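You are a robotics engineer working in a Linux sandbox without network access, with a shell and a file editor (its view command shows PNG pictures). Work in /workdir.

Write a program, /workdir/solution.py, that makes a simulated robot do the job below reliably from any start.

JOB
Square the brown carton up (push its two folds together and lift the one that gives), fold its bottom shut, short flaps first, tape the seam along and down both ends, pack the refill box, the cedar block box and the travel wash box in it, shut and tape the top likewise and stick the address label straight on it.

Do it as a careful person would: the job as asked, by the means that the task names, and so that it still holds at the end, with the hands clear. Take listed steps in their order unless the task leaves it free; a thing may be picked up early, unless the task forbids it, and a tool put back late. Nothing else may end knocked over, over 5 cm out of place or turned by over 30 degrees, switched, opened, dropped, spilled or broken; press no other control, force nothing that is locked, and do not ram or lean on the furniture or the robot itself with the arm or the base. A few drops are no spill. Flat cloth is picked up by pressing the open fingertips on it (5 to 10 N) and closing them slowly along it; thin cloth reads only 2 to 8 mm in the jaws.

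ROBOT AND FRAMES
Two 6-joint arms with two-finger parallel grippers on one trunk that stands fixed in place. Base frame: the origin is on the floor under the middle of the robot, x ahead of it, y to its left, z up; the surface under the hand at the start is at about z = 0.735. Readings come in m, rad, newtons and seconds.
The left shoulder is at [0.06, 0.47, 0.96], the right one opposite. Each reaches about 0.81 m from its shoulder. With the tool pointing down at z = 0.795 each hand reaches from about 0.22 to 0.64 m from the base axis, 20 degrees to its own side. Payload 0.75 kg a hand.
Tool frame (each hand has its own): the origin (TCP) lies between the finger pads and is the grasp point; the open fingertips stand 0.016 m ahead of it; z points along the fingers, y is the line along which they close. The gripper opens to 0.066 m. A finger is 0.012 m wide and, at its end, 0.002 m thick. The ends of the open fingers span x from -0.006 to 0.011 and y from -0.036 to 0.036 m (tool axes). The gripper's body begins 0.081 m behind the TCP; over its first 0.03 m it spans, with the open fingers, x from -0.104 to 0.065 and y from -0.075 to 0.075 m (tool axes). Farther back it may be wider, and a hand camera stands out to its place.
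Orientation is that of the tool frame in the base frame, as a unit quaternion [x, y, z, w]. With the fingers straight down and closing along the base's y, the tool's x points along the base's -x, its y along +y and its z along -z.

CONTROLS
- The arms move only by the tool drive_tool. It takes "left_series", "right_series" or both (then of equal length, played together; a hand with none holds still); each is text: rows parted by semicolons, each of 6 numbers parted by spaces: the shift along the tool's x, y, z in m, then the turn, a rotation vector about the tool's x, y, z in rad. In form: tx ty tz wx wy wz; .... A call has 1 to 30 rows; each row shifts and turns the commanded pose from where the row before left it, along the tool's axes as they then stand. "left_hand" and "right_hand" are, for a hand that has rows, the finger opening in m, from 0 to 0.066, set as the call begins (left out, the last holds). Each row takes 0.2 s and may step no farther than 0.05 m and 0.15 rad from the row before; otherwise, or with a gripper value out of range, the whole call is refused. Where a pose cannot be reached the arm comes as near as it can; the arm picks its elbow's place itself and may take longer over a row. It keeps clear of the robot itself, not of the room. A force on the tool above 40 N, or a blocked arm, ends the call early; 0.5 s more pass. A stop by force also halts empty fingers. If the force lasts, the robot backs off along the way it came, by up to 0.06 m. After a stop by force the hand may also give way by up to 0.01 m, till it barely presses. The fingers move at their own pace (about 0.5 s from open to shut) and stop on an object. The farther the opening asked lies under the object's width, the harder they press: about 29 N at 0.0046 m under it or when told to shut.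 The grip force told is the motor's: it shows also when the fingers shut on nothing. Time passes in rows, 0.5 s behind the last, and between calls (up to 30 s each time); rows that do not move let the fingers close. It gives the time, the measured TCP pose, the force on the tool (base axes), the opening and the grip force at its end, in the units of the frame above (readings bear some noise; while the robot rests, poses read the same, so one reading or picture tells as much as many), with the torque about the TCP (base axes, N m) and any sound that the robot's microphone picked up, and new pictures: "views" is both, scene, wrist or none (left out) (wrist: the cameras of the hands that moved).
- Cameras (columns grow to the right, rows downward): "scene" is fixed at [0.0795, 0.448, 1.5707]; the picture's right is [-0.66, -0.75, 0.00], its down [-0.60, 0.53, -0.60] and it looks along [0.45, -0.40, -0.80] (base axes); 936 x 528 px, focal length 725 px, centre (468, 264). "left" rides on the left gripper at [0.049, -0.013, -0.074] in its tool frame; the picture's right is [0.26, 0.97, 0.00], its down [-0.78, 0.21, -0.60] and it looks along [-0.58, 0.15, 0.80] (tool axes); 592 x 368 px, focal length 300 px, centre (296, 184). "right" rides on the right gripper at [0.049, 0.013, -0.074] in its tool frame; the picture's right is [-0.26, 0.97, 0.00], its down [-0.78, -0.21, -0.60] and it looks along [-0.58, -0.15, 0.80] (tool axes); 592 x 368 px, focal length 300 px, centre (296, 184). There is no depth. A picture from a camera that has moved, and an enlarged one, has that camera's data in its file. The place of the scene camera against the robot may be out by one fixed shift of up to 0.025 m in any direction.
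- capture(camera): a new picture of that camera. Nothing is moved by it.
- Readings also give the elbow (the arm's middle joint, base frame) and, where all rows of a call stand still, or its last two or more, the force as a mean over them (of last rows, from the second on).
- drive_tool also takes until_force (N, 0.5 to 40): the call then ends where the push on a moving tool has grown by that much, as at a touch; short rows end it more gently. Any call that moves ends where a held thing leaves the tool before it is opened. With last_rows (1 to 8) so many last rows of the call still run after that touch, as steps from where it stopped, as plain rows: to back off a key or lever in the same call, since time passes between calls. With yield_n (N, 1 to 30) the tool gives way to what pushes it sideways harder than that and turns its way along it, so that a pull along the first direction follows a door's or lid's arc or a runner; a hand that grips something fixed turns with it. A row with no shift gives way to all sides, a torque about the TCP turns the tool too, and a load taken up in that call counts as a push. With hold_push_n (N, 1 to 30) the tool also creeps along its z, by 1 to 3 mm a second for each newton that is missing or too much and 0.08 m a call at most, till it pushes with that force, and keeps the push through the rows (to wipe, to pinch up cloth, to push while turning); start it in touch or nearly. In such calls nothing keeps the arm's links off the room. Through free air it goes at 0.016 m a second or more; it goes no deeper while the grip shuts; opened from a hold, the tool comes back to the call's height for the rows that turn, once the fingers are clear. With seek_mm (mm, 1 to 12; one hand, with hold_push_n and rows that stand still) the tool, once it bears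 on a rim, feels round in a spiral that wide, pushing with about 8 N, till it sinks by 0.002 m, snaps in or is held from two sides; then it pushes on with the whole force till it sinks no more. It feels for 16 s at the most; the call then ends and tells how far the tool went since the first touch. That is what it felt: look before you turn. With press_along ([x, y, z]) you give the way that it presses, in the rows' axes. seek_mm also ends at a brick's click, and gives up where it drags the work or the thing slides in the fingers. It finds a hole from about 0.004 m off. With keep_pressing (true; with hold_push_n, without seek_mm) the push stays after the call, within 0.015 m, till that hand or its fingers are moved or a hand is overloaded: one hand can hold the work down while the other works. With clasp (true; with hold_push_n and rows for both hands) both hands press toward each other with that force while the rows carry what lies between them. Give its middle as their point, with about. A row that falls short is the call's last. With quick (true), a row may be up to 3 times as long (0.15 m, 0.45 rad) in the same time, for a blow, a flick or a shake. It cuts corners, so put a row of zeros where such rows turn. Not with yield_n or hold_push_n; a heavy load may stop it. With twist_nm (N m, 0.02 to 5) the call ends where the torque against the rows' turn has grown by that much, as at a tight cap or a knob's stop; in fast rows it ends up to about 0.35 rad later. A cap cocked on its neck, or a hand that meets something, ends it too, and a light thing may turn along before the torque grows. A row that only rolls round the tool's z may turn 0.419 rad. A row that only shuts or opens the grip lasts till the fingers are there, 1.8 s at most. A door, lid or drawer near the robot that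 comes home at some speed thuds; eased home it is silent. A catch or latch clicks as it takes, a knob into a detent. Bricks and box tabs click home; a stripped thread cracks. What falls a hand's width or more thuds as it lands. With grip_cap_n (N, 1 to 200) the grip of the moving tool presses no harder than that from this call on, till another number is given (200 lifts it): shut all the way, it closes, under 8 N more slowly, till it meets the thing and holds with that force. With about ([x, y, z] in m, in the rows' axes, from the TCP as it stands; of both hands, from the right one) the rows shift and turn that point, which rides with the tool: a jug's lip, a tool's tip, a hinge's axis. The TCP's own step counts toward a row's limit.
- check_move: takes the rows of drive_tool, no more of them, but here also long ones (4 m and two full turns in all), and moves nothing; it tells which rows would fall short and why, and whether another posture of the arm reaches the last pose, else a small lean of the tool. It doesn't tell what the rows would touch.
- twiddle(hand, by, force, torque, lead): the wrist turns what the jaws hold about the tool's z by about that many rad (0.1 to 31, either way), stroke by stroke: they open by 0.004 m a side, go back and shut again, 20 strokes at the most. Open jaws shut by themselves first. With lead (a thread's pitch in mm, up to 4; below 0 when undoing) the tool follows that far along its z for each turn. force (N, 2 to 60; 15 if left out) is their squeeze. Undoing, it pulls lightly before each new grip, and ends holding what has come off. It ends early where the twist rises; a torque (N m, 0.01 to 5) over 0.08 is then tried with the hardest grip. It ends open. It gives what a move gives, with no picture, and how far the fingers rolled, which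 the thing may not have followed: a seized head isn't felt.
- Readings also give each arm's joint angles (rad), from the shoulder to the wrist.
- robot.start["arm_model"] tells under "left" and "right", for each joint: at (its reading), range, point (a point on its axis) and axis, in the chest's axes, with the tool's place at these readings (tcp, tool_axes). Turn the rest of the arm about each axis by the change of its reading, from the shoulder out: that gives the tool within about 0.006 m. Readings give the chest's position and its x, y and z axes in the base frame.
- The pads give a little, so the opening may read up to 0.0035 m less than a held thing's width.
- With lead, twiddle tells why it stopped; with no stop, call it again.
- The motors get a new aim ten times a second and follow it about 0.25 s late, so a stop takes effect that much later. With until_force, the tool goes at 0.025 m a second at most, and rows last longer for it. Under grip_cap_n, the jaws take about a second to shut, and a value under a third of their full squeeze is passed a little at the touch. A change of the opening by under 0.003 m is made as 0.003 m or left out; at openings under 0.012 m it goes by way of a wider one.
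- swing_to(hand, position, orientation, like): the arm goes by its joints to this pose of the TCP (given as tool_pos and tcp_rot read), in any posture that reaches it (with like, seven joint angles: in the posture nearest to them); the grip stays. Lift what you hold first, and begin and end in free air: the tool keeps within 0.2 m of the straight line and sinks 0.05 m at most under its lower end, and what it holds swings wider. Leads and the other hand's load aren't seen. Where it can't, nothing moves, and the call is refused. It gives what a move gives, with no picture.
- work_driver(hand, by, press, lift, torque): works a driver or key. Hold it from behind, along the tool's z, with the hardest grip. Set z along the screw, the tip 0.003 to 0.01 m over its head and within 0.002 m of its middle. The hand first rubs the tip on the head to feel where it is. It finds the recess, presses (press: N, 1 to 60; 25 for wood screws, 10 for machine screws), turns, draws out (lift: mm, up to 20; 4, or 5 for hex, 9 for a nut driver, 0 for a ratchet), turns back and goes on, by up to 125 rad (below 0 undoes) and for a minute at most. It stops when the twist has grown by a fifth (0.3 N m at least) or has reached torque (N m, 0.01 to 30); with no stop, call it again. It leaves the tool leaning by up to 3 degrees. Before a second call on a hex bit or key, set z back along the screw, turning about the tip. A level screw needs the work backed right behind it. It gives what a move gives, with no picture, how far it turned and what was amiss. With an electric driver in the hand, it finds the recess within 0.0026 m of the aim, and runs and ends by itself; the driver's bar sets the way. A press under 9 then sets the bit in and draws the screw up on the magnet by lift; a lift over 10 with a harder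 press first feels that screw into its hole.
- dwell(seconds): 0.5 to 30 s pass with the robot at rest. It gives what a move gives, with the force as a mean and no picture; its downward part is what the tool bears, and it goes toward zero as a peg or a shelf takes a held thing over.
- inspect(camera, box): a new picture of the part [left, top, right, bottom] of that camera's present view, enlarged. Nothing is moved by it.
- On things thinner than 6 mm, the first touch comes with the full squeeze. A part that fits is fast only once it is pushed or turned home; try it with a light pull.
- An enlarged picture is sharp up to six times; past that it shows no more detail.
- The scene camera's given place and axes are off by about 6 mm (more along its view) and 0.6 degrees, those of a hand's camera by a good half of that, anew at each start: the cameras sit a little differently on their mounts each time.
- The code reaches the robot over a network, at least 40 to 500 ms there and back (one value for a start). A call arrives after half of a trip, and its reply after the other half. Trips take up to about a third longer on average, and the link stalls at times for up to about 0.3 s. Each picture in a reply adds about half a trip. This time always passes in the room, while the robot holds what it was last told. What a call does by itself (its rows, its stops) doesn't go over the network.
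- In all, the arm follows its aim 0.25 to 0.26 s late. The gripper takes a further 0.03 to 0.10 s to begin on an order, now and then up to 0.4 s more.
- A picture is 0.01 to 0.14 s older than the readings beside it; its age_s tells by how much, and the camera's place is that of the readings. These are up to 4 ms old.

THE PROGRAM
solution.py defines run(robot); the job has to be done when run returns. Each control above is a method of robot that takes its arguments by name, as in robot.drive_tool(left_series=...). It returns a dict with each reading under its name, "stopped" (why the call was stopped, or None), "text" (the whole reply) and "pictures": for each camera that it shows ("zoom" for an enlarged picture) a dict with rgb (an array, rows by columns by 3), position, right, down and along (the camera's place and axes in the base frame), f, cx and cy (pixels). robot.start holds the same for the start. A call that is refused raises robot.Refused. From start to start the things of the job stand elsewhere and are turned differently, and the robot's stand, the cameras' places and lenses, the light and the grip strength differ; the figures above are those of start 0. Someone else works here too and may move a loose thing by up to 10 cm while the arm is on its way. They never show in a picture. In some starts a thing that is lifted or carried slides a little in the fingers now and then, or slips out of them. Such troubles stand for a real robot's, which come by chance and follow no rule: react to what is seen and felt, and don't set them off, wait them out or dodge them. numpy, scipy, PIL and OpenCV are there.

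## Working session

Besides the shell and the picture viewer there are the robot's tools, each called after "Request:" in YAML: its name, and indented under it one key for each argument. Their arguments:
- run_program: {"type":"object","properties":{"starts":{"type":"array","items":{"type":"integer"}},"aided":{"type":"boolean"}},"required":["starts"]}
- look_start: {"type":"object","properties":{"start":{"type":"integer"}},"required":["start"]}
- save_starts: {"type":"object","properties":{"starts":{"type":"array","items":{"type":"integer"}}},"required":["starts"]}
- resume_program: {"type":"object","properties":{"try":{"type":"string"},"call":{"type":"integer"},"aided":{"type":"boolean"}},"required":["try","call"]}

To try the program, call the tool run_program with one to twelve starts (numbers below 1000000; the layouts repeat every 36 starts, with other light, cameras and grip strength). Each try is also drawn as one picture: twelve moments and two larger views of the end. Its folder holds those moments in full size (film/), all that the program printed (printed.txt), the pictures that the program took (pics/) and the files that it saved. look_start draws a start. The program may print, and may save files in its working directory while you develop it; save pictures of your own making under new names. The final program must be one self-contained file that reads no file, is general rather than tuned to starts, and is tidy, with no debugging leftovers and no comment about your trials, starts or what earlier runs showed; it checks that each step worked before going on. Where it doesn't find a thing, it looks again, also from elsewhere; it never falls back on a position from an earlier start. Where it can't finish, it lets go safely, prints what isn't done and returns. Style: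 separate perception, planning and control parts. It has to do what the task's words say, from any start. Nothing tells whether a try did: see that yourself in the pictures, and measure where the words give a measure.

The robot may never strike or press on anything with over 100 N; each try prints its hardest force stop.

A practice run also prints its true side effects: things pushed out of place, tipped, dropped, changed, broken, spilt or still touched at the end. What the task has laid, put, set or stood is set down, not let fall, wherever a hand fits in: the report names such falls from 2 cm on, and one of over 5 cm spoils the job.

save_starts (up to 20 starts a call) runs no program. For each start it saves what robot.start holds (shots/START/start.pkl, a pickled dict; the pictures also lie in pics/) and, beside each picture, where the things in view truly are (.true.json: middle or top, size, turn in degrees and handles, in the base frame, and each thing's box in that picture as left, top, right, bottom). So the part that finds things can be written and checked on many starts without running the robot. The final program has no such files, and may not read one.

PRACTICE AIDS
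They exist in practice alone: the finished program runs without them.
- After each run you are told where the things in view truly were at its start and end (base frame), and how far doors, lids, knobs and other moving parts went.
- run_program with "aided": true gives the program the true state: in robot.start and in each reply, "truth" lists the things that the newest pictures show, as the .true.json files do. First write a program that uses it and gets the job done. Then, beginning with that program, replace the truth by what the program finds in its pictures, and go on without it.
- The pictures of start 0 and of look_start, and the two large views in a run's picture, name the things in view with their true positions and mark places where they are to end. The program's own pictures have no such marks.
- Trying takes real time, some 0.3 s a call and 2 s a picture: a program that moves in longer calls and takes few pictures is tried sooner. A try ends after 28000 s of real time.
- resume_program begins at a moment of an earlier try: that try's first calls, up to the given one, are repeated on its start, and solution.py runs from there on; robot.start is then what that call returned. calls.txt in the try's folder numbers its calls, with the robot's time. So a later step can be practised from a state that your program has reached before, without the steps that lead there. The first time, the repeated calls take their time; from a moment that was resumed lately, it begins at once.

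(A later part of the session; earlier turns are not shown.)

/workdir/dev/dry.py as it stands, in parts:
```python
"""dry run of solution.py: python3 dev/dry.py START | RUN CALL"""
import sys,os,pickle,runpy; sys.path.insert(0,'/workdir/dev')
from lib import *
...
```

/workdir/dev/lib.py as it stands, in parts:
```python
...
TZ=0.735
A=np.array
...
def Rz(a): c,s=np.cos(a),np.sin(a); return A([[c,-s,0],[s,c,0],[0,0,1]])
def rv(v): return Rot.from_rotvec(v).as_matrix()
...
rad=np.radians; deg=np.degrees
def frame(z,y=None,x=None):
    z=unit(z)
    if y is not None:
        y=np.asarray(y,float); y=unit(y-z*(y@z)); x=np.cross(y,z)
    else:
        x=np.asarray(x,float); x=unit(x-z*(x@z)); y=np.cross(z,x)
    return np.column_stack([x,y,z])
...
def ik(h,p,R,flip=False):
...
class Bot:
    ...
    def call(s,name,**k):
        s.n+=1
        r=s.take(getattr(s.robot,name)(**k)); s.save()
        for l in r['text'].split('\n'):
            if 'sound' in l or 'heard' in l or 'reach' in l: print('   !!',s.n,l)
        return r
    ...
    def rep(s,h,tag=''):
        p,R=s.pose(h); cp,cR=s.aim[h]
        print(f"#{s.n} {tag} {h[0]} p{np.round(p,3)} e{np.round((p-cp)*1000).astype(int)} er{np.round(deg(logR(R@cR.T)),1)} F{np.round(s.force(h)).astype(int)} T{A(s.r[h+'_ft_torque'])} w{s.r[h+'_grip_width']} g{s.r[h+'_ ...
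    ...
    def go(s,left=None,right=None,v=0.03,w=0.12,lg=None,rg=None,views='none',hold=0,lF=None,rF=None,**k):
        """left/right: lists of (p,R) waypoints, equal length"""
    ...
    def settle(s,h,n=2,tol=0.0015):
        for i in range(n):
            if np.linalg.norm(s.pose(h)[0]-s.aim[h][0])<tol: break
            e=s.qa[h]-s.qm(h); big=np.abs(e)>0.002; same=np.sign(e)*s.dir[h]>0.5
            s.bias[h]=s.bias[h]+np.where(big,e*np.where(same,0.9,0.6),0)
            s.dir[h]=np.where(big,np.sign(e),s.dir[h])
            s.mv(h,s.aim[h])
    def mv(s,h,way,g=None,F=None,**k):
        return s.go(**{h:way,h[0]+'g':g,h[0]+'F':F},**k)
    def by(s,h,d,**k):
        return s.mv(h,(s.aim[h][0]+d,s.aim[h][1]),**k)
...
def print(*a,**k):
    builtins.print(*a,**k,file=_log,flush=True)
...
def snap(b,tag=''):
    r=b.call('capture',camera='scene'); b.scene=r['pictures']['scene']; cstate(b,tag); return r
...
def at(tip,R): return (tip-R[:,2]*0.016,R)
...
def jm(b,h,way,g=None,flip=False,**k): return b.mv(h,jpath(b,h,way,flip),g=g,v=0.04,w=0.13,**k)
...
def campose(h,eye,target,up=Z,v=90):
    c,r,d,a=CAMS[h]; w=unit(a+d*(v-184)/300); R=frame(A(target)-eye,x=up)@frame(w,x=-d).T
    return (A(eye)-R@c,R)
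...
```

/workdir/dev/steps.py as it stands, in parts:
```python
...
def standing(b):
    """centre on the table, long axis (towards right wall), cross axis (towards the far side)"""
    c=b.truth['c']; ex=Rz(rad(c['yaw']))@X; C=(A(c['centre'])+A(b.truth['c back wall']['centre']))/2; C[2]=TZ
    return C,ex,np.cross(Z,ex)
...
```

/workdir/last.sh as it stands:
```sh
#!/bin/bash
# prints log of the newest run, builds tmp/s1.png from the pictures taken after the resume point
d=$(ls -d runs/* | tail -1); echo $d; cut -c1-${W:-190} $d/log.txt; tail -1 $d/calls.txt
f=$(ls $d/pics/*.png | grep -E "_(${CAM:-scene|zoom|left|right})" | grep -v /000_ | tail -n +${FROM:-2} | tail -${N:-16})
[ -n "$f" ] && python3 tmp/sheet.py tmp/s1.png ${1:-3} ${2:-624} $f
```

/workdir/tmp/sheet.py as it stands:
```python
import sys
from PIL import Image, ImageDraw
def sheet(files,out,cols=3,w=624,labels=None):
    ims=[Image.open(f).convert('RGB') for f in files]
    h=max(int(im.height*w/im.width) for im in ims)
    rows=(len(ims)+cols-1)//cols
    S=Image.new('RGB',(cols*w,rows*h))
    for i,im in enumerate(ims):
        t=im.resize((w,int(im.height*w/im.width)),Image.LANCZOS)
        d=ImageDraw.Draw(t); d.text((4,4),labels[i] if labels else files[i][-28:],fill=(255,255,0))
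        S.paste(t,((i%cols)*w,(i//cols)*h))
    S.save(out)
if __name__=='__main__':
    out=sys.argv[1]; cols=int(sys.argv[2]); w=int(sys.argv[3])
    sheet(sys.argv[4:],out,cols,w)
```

Request:
resume_program:
  try: "051_start26"
  call: 200
  aided: true

```text
start 26: the program ran to its end; ended at 303 s after 30 calls; force stops 0; side effects: parcel gun is still touched; picture: runs/053_start26/film.png
truly, at the start (base frame, m): brown carton middle [0.435, 0.12, 0.737], turned -90.0 degrees; refill box middle [0.344, 0.383, 0.755], turned -164.0 degrees; brown carton inside top [0.375, 0.12, 0.813], turned -90.0 degrees; cedar block box middle [0.652, 0.31, 0.75], turned 152.0 degrees; travel wash box middle [0.649, 0.154, 0.752], turned -96.0 degrees; address label middle [0.565, -0.275, 0.81], turned -90.0 degrees; brown carton back bottom flap middle [0.331, -0.03, 0.746], turned to 0.0 degrees (shut 90.0, open 0.0); brown carton back wall middle [0.435, -0.03, 0.746], turned to 178.0 degrees (shut 90.0, open 0.0); brown carton front bottom flap middle [0.331, 0.12, 0.737], turned to 0.0 degrees (shut 90.0, open 0.0); brown carton left bottom flap middle [0.335, 0.155, 0.743], turned to 0.0 degrees (shut 90.0, open 0.0); brown carton back top flap middle [0.539, -0.03, 0.746], turned to 0.0 degrees (shut 90.0, open 0.0); brown carton left wall middle [0.435, 0.155, 0.743], turned to 2.0 degrees (shut 90.0, open 0.0); red tape gun middle [0.383, -0.316, 0.764], turned -70.0 degrees; brown carton left top flap middle [0.535, 0.155, 0.743], turned to 0.0 degrees (shut 90.0, open 0.0); brown carton front top flap middle [0.539, 0.12, 0.737], turned to 0.0 degrees (shut 90.0, open 0.0); label feeder middle [0.591, -0.275, 0.772], turned -90.0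 degrees
truly, at the end (base frame, m): brown carton middle [0.318, -0.115, 0.876], turned -29.0 degrees; brown carton inside top [0.356, -0.048, 0.936], turned -29.0 degrees; cedar block box middle [0.652, 0.31, 0.75], turned 152.0 degrees; travel wash box middle [0.649, 0.154, 0.752], turned -96.0 degrees; address label middle [0.565, -0.275, 0.81], turned -90.0 degrees; brown carton back bottom flap middle [0.381, -0.017, 0.943], turned to 89.4 degrees (shut 90.0, open 0.0); red tape gun middle [0.452, -0.116, 1.136], turned 157.0 degrees; brown carton back wall middle [0.399, 0.016, 0.876], turned to 92.5 degrees (shut 90.0, open 0.0); brown carton right bottom flap middle [0.424, -0.084, 0.938], turned to 90.9 degrees (shut 90.0, open 0.0); brown carton front bottom flap middle [0.337, -0.081, 0.942], turned to 90.2 degrees (shut 90.0, open 0.0); brown carton left bottom flap middle [0.294, -0.014, 0.937], turned to 91.9 degrees (shut 90.0, open 0.0); brown carton left wall middle [0.261, 0.006, 0.876], turned to 87.5 degrees (shut 90.0, open 0.0); brown carton back top flap middle [0.399, 0.015, 0.773], turned to 1.9 degrees (shut 90.0, open 0.0); brown carton right top flap middle [0.456, -0.105, 0.777], turned to -0.0 degrees (shut 90.0, open 0.0); brown carton left top flap middle [0.261, 0.006, 0.777], turned to 0.0 degrees (shut 90.0, open 0.0); brown carton front top flap middle [0.319, -0.114, 0.773], turned to 1.4 degrees (shut 90.0, open 0.0)
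truly, parts that move: brown carton back bottom flap turns from 90 (shut) to 0 (open) degrees: 0 at the start, 0 to 89.4 on the way, 89.4 at the end; brown carton back wall turns from 90 (shut) to 0 (open) degrees: 178 at the start, 92.5 to 178 on the way, 92.5 at the end; brown carton front bottom flap turns from 90 (shut) to 0 (open) degrees: 0 at the start, 0 to 90.4 on the way, 90.2 at the end; brown carton left bottom flap turns from 90 (shut) to 0 (open) degrees: 0 at the start, 0 to 91.9 on the way, 91.9 at the end; brown carton back top flap turns from 90 (shut) to 0 (open) degrees: 0 at the start, -2.2 to 2.3 on the way, 1.9 at the end; brown carton left wall turns from 90 (shut) to 0 (open) degrees: 2 at the start, 2 to 87.5 on the way, 87.5 at the end; brown carton left top flap turns from 90 (shut) to 0 (open) degrees: 0 at the start, 0 to 0 on the way, 0 at the end; brown carton front top flap turns from 90 (shut) to 0 (open) degrees: 0 at the start, 0 to 1.4 on the way, 1.4 at the end
```

```bash
cd /workdir && N=4 ./last.sh 2 620
```

```text
runs/053_start26
   !! 201 heard: rip
202 -0.07 w 0.0217 est [-72   7   9] P [ -0.6   2.  -14. ] F [5. 5. 2.] true gam -37.4 roll 1.1 roller [-0.0766  0.0048  0.0122] seen True
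204 -0.085 w 0.0217 est [-88   6   9] P [ -0.7   3.  -14.8] F [6. 7. 2.] true gam -37.1 roll 0.7 roller [-0.0926  0.0027  0.0119] seen True
   !! 205 heard: rip
206 -0.1 w 0.0217 est [-107    6    6] P [ -1.4   2.2 -15.2] F [3. 5. 1.] true gam -37.4 roll 1.1 roller [-0.1104  0.0037  0.0102] seen True
208 -0.112 w 0.0218 est [-123    3   -4] P [ -1.4   1.4 -10.1] F [6. 8. 8.] true gam -32.3 roll -0.1 roller [-0.1402 -0.0015 -0.0073] seen True
210 down w 0.0217 est [-116    3  -10] P [-1.2  0.2 -5.1] F [9. 9. 7.] true gam -47.7 roll -0.7 roller [-0.1322 -0.0013 -0.0155] seen True
212 -0.09 w 0.022 est [-99   4 -11] P [-2.2  0.9 -4.5] F [-12. -10.   2.] true gam -46.7 roll -0.7 roller [-0.126  -0.0012 -0.0287] seen True
213 -0.08 w 0.0221 est [-97   4 -10] P [-4.3  0.5 -6. ] F [-11. -10.   1.] 
   !! 214 heard: rip
214 -0.07 w 0.0224 est [-92   3 -10] P [-5.9  0.1 -6.1] F [-11.  -6.   4.] 
216 -0.06 w 0.0227 est [-83   2 -10] P [-5.9  2.2 -6.4] F [-12.  -9.   2.] true gam -43.7 roll -8.7 roller [-0.1223 -0.037  -0.0318] seen True
   !! 217 heard: snap
217 -0.02 w 0.0229 est [-82   4 -10] P [-6.2  2.1 -9. ] F [-4. -0. -1.] 
218 -0.035 w 0.0229 est [-81   1 -30] P [-5.9  3.3 -7.9] F [-4.  0.  2.] 
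220 -0.05 w 0.0229 est [-81   1 -46] P [-5.7  3.7 -7.6] F [-5. -1.  1.] true gam -47.4 roll -9.5 roller [-0.1199 -0.0408 -0.0695] seen True
221 -0.12 w 0.0208 est [-121    3  -48] P [-1.7 -0.7 -5.8] F [8. 8. 6.] 
223 -0.14 w 0.0208 est [-139    2  -55] P [-1.2  1.4 -7.7] F [-5. -6.  4.] true gam -37.6 roll -9.9 roller [-0.1696 -0.0348 -0.0641] seen True
224 -0.16 w 0.0207 est [-161    4  -52] P [ -1.    2.9 -10. ] F [ -9. -10.   2.] 
226 -0.18 w 0.0207 est [-180    3  -53] P [ -1.    2.2 -12.5] F [-7. -9.  1.] true gam -22.3 roll -9.3 roller [-0.212  -0.0336 -0.057 ] seen True
  #228  C[0.319, -0.116, 0.876] y-30.0 t90 bbf=89.4 btf=2.1 bw=92.5 fbf=90.2 lbf=91.9 lw=87.5 rbf=90.9 rw=87.5
230 303.1 s inspect
```

View /workdir/tmp/s1.png

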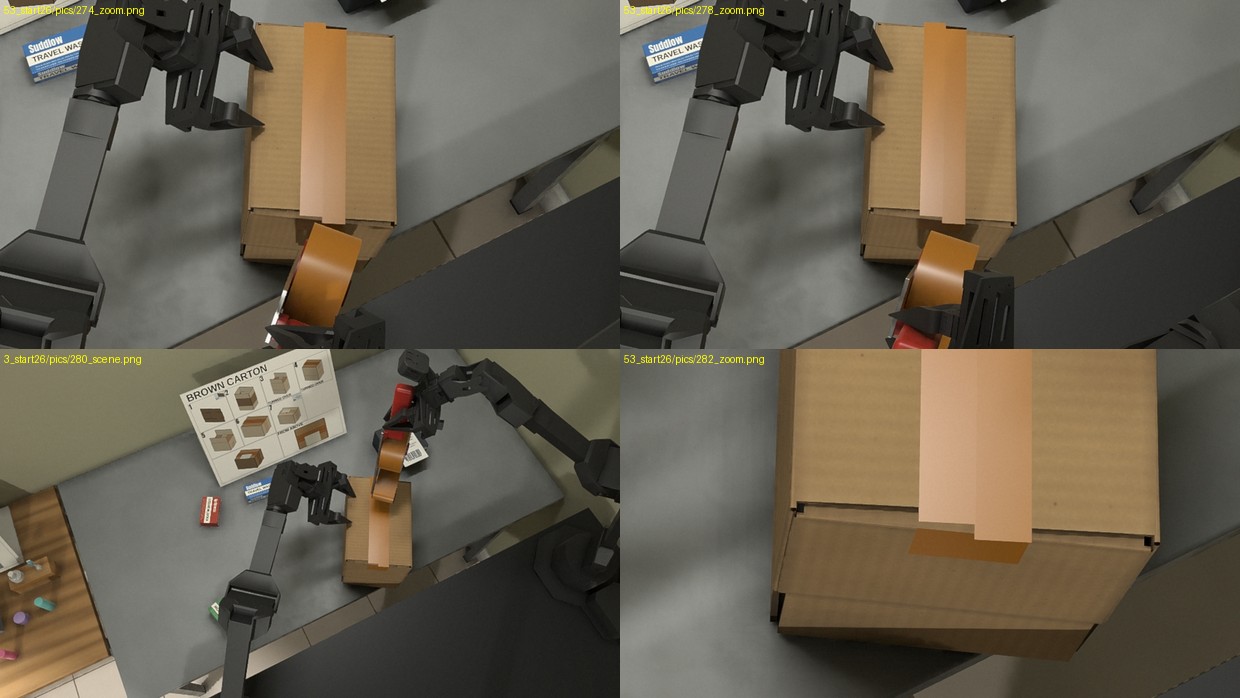

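```bash
cd /workdir
cat > solution.py <<'E'
import sys; sys.path.insert(0,'/workdir/dev')
from lib import *
from steps import *
def run(robot):
    b=Bot(robot,('053_start26',230)); zt=0.2095
    C,ex,ey=standing(b); u=-ex; B=A([u,ey,Z])
    b.by('left',0.1*Y+0.05*Z)
    p,R=b.x['pick']; p=p-0.02*Y
    jm(b,'right',[(p+0.33*Z-0.04*Y,R)]); b.mv('right',[(p+0.09*Z-0.02*Y,R),(p+0.05*Z,R)],v=0.02); b.settle('right')
    b.pay['right']=(2.0,)+b.pay['right'][1:]
    b.mv('right',(p,R),v=0.008); b.rep('right'); snap(b); print(b.truth['red tape gun'])
    b.pay['right']=(0,np.zeros(3),np.zeros(3))
    b.mv('right',(p,R),g=0.055,hold=3); b.mv('right',[(p+0.06*Z-0.01*Y,R),(p+0.3*Z-0.04*Y,R)]); snap(b); print(b.truth['red tape gun'])
    jm(b,'right',campose('right',C+0.23*ex-0.06*ey+0.3*Z,C+0.113*ex+0.16*Z,up=Z-ex*0.2+ey*0.6),g=0.066); b.call('capture',camera='right')
E
python3 dev/dry.py 053_start26 230
```

```text
dry ok
```

Request:
resume_program:
  try: "053_start26"
  call: 230
  aided: true

```text
start 26: the program ran to its end; ended at 331 s after 13 calls; force stops 0; side effects: none; picture: runs/054_start26/film.png
truly, at the start (base frame, m): brown carton middle [0.435, 0.12, 0.737], turned -90.0 degrees; refill box middle [0.344, 0.383, 0.755], turned -164.0 degrees; brown carton inside top [0.375, 0.12, 0.813], turned -90.0 degrees; cedar block box middle [0.652, 0.31, 0.75], turned 152.0 degrees; travel wash box middle [0.649, 0.154, 0.752], turned -96.0 degrees; address label middle [0.565, -0.275, 0.81], turned -90.0 degrees; brown carton back bottom flap middle [0.331, -0.03, 0.746], turned to 0.0 degrees (shut 90.0, open 0.0); brown carton back wall middle [0.435, -0.03, 0.746], turned to 178.0 degrees (shut 90.0, open 0.0); brown carton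 front bottom flap middle [0.331, 0.12, 0.737], turned to 0.0 degrees (shut 90.0, open 0.0); brown carton left bottom flap middle [0.335, 0.155, 0.743], turned to 0.0 degrees (shut 90.0, open 0.0); brown carton back top flap middle [0.539, -0.03, 0.746], turned to 0.0 degrees (shut 90.0, open 0.0); brown carton left wall middle [0.435, 0.155, 0.743], turned to 2.0 degrees (shut 90.0, open 0.0); red tape gun middle [0.383, -0.316, 0.764], turned -70.0 degrees; brown carton left top flap middle [0.535, 0.155, 0.743], turned to 0.0 degrees (shut 90.0, open 0.0); brown carton front top flap middle [0.539, 0.12, 0.737], turned to 0.0 degrees (shut 90.0, open 0.0); label feeder middle [0.591, -0.275, 0.772], turned -90.0 degrees
truly, at the end (base frame, m): brown carton middle [0.318, -0.115, 0.876], turned -29.0 degrees; refill box middle [0.344, 0.383, 0.755], turned -164.0 degrees; brown carton inside top [0.356, -0.048, 0.936], turned -29.0 degrees; cedar block box middle [0.652, 0.31, 0.75], turned 152.0 degrees; travel wash box middle [0.649, 0.154, 0.752], turned -96.0 degrees; address label middle [0.565, -0.275, 0.81], turned -90.0 degrees; brown carton right wall middle [0.456, -0.104, 0.876], turned to 87.5 degrees (shut 90.0, open 0.0); brown carton right bottom flap middle [0.424, -0.084, 0.938], turned to 90.9 degrees (shut 90.0, open 0.0); brown carton back bottom flap middle [0.381, -0.017, 0.943], turned to 89.4 degrees (shut 90.0, open 0.0); brown carton front bottom flap middle [0.337, -0.081, 0.942], turned to 90.2 degrees (shut 90.0, open 0.0); brown carton right top flap middle [0.456, -0.105, 0.777], turned to -0.0 degrees (shut 90.0, open 0.0); brown carton back wall middle [0.399, 0.016, 0.876], turned to 92.5 degrees (shut 90.0, open 0.0); label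 feeder middle [0.591, -0.275, 0.772], turned -90.0 degrees; brown carton left bottom flap middle [0.294, -0.014, 0.937], turned to 91.9 degrees (shut 90.0, open 0.0); brown carton front top flap middle [0.319, -0.114, 0.773], turned to 1.4 degrees (shut 90.0, open 0.0); brown carton left wall middle [0.261, 0.006, 0.876], turned to 87.5 degrees (shut 90.0, open 0.0)
truly, parts that move: brown carton back bottom flap turns from 90 (shut) to 0 (open) degrees: 0 at the start, 0 to 89.4 on the way, 89.4 at the end; brown carton back wall turns from 90 (shut) to 0 (open) degrees: 178 at the start, 92.5 to 178 on the way, 92.5 at the end; brown carton front bottom flap turns from 90 (shut) to 0 (open) degrees: 0 at the start, 0 to 90.3 on the way, 90.2 at the end; brown carton left bottom flap turns from 90 (shut) to 0 (open) degrees: 0 at the start, 0 to 91.9 on the way, 91.9 at the end; brown carton back top flap turns from 90 (shut) to 0 (open) degrees: 0 at the start, -1.3 to 2.1 on the way, 1.9 at the end; brown carton left wall turns from 90 (shut) to 0 (open) degrees: 2 at the start, 2 to 87.5 on the way, 87.5 at the end; brown carton left top flap turns from 90 (shut) to 0 (open) degrees: 0 at the start, 0 to 0 on the way, 0 at the end; brown carton front top flap turns from 90 (shut) to 0 (open) degrees: 0 at the start, 0 to 1.4 on the way, 1.4 at the end
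```

```bash
cd /workdir && N=4 ./last.sh 2 800
```

```text
runs/054_start26
#236  r p[ 0.349 -0.292  0.758] e[ 0 -1  1] er[-0.3  0.1  0. ] F[-3 -2  0] T[-0.19  0.2  -0.13] w0.0205 g24 
  #237  C[0.318, -0.115, 0.876] y-29.0 t90 bbf=89.4 bw=92.5 fbf=90.2 ftf=1.4 lbf=91.9 lw=87.5 rbf=90.9 rw=87.5
{'name': 'red tape gun', 'centre': [0.376, -0.342, 0.772], 'size': [0.307, 0.125, 0.058], 'yaw': -72.0, 'tilt': 8, 'foot_top_z': [0.734, 0.809], 'handles': [[0.33, -0.258, 0.769]], 'at': 237
  #240  C[0.318, -0.115, 0.876] y-29.0 t90 bbf=89.4 btf=1.9 bw=92.5 fbf=90.2 lbf=91.9 lw=87.5 rbf=90.9 rw=87.5
{'name': 'red tape gun', 'centre': [0.377, -0.341, 0.764], 'size': [0.307, 0.125, 0.058], 'yaw': -69.0, 'tilt': 0, 'foot_top_z': [0.735, 0.793], 'handles': [[0.328, -0.26, 0.764]], 'at': 240
243 330.6 s capture
```

View /workdir/tmp/s1.png

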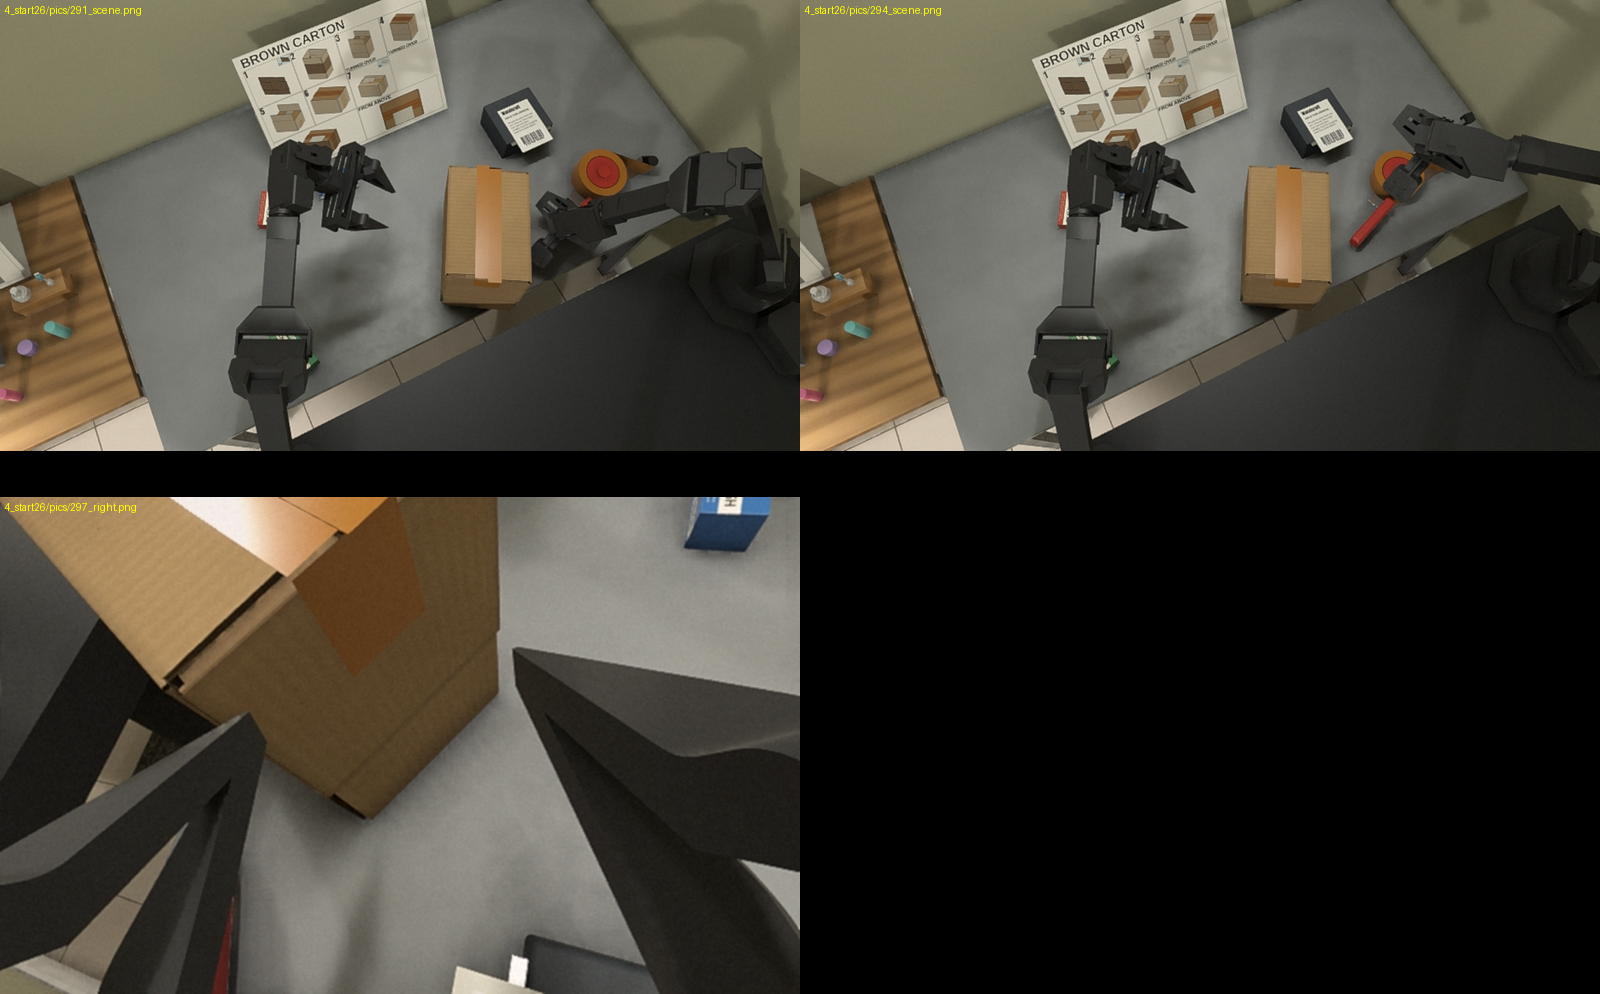

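```bash
cd /workdir
cat >> dev/steps.py <<'E'
def flip(b,C,ex,C2,ex2,sgn=1,xs=1,F=7,h0=0.115,p0=35):
    def P(h,t,z,a,out=0.0):
        e=Rz(t*np.arctan2(np.cross(ex,ex2)[2],ex@ex2))@ex; ey=np.cross(Z,e); c=C+(C2-C)*t+z*Z
        if h=='left':
            Q=rv(ey*rad(a)*sgn); p=rad(p0)*np.cos(rad(a))
            return at(c+(0.078+out)*ey,frame(-ey*np.cos(p)-Q@Z*np.sin(p),y=xs*(Q@e)))
        return at(c-(0.078+out)*ey,frame(ey*np.cos(rad(p0))-Z*np.sin(rad(p0)),x=Z))
    if b is None: return P
    ey=np.cross(Z,ex); ey2=np.cross(Z,ex2); h1=0.2095-h0
    jm(b,'left',P('left',0,h0+0.12,0,0.04),g=0.066); jm(b,'right',P('right',0,h0+0.12,0,0.04),g=0.0)
    b.go(*[P(h,0,h0,0,0.015) for h in H]); [b.settle(h) for h in H]
    b.go(*[P(h,0,h0,0) for h in H],v=0.008); b.go(*[P(h,0,h0,0) for h in H],lF=-F*ey,rF=F*ey,hold=4); b.rep('left'); b.rep('right'); snap(b)
    b.go(*[P(h,0,0.2,0) for h in H],v=0.02); b.rep('left'); b.rep('right'); snap(b)
    for al in (range(10,61,10),range(70,121,10),range(130,181,10)):
        b.go(*[[P(h,a/180,0.2,a) for a in al] for h in H],w=0.12,lF=-F*ey2,rF=F*ey2); b.rep('left'); b.rep('right'); snap(b)
    b.go(*[P(h,1,h1+0.02,180) for h in H],v=0.02); snap(b)
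    b.go(*[P(h,1,h1-0.004,180) for h in H],v=0.008); snap(b)
    b.go(*[P(h,1,h1-0.004,180,0.005) for h in H],lF=0*Z,rF=0*Z,hold=2); b.go(*[P(h,1,h1+0.02,180,0.05) for h in H]); snap(b)
E
cat > tmp/t1.py <<'E'
import sys; sys.path.insert(0,'/workdir/dev')
from lib import *
from steps import *
C=A([0.356,-0.048,TZ]); ex=Rz(rad(-29))@X
for sgn in (1,-1):
  for xs in (1,-1):
    P=flip(None,C,ex,C,ex,sgn,xs)
    print(sgn,xs,' '.join(str(np.round(deg(ik('left',*P('left',0,z,a)))).astype(int)) for a,z in ((0,0.115),(45,.2),(90,.2),(135,.2),(180,.2),(180,.095))))
print(deg(ik('right',*P('right',0,0.1,0))),deg(ik('right',*P('right',0,0.2,0))))
E
python3 tmp/t1.py
```

```text
1 1 [  35   45   75   61   68 -113] [ 33  57  47  69  99 -60] [ 31  49  76  91  89 -36] [34 32 96 89 62  8] [35 38 72 58 74 77] [35 48 76 62 67 64]
1 -1 [35 45 75 61 68 67] [ 33  57  47  69  99 120] [ 31  49  76  91  89 144] [  34   32   96   89   62 -172] [  35   38   72   58   74 -103] [  35   48   76   62   67 -116]
-1 1 [  35   45   75   61   68 -113] [  34   32   96   89   62 -172] [ 31  49  76  91  89 144] [ 33  57  47  69  99 120] [35 38 72 58 74 77] [35 48 76 62 67 64]
-1 -1 [35 45 75 61 68 67] [34 32 96 89 62  8] [ 31  49  76  91  89 -36] [ 33  57  47  69  99 -60] [  35   38   72   58   74 -103] [  35   48   76   62   67 -116]
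[ 49.1108  15.9936 139.6607 161.1332  31.4589   9.3657] [ 49.1108  -3.0168 135.8736 126.4714  12.1143  46.0242]
```

```bash
cd /workdir; ls; ls runs | tail -5; wc -l dev/*.py
```

```text
dev
last.sh
pics
runs
shots
solution.py
start0
tmp
050_start26
051_start26
052_start26
053_start26
054_start26
   44 dev/dry.py
  259 dev/lib.py
  138 dev/steps.py
  441 total
```

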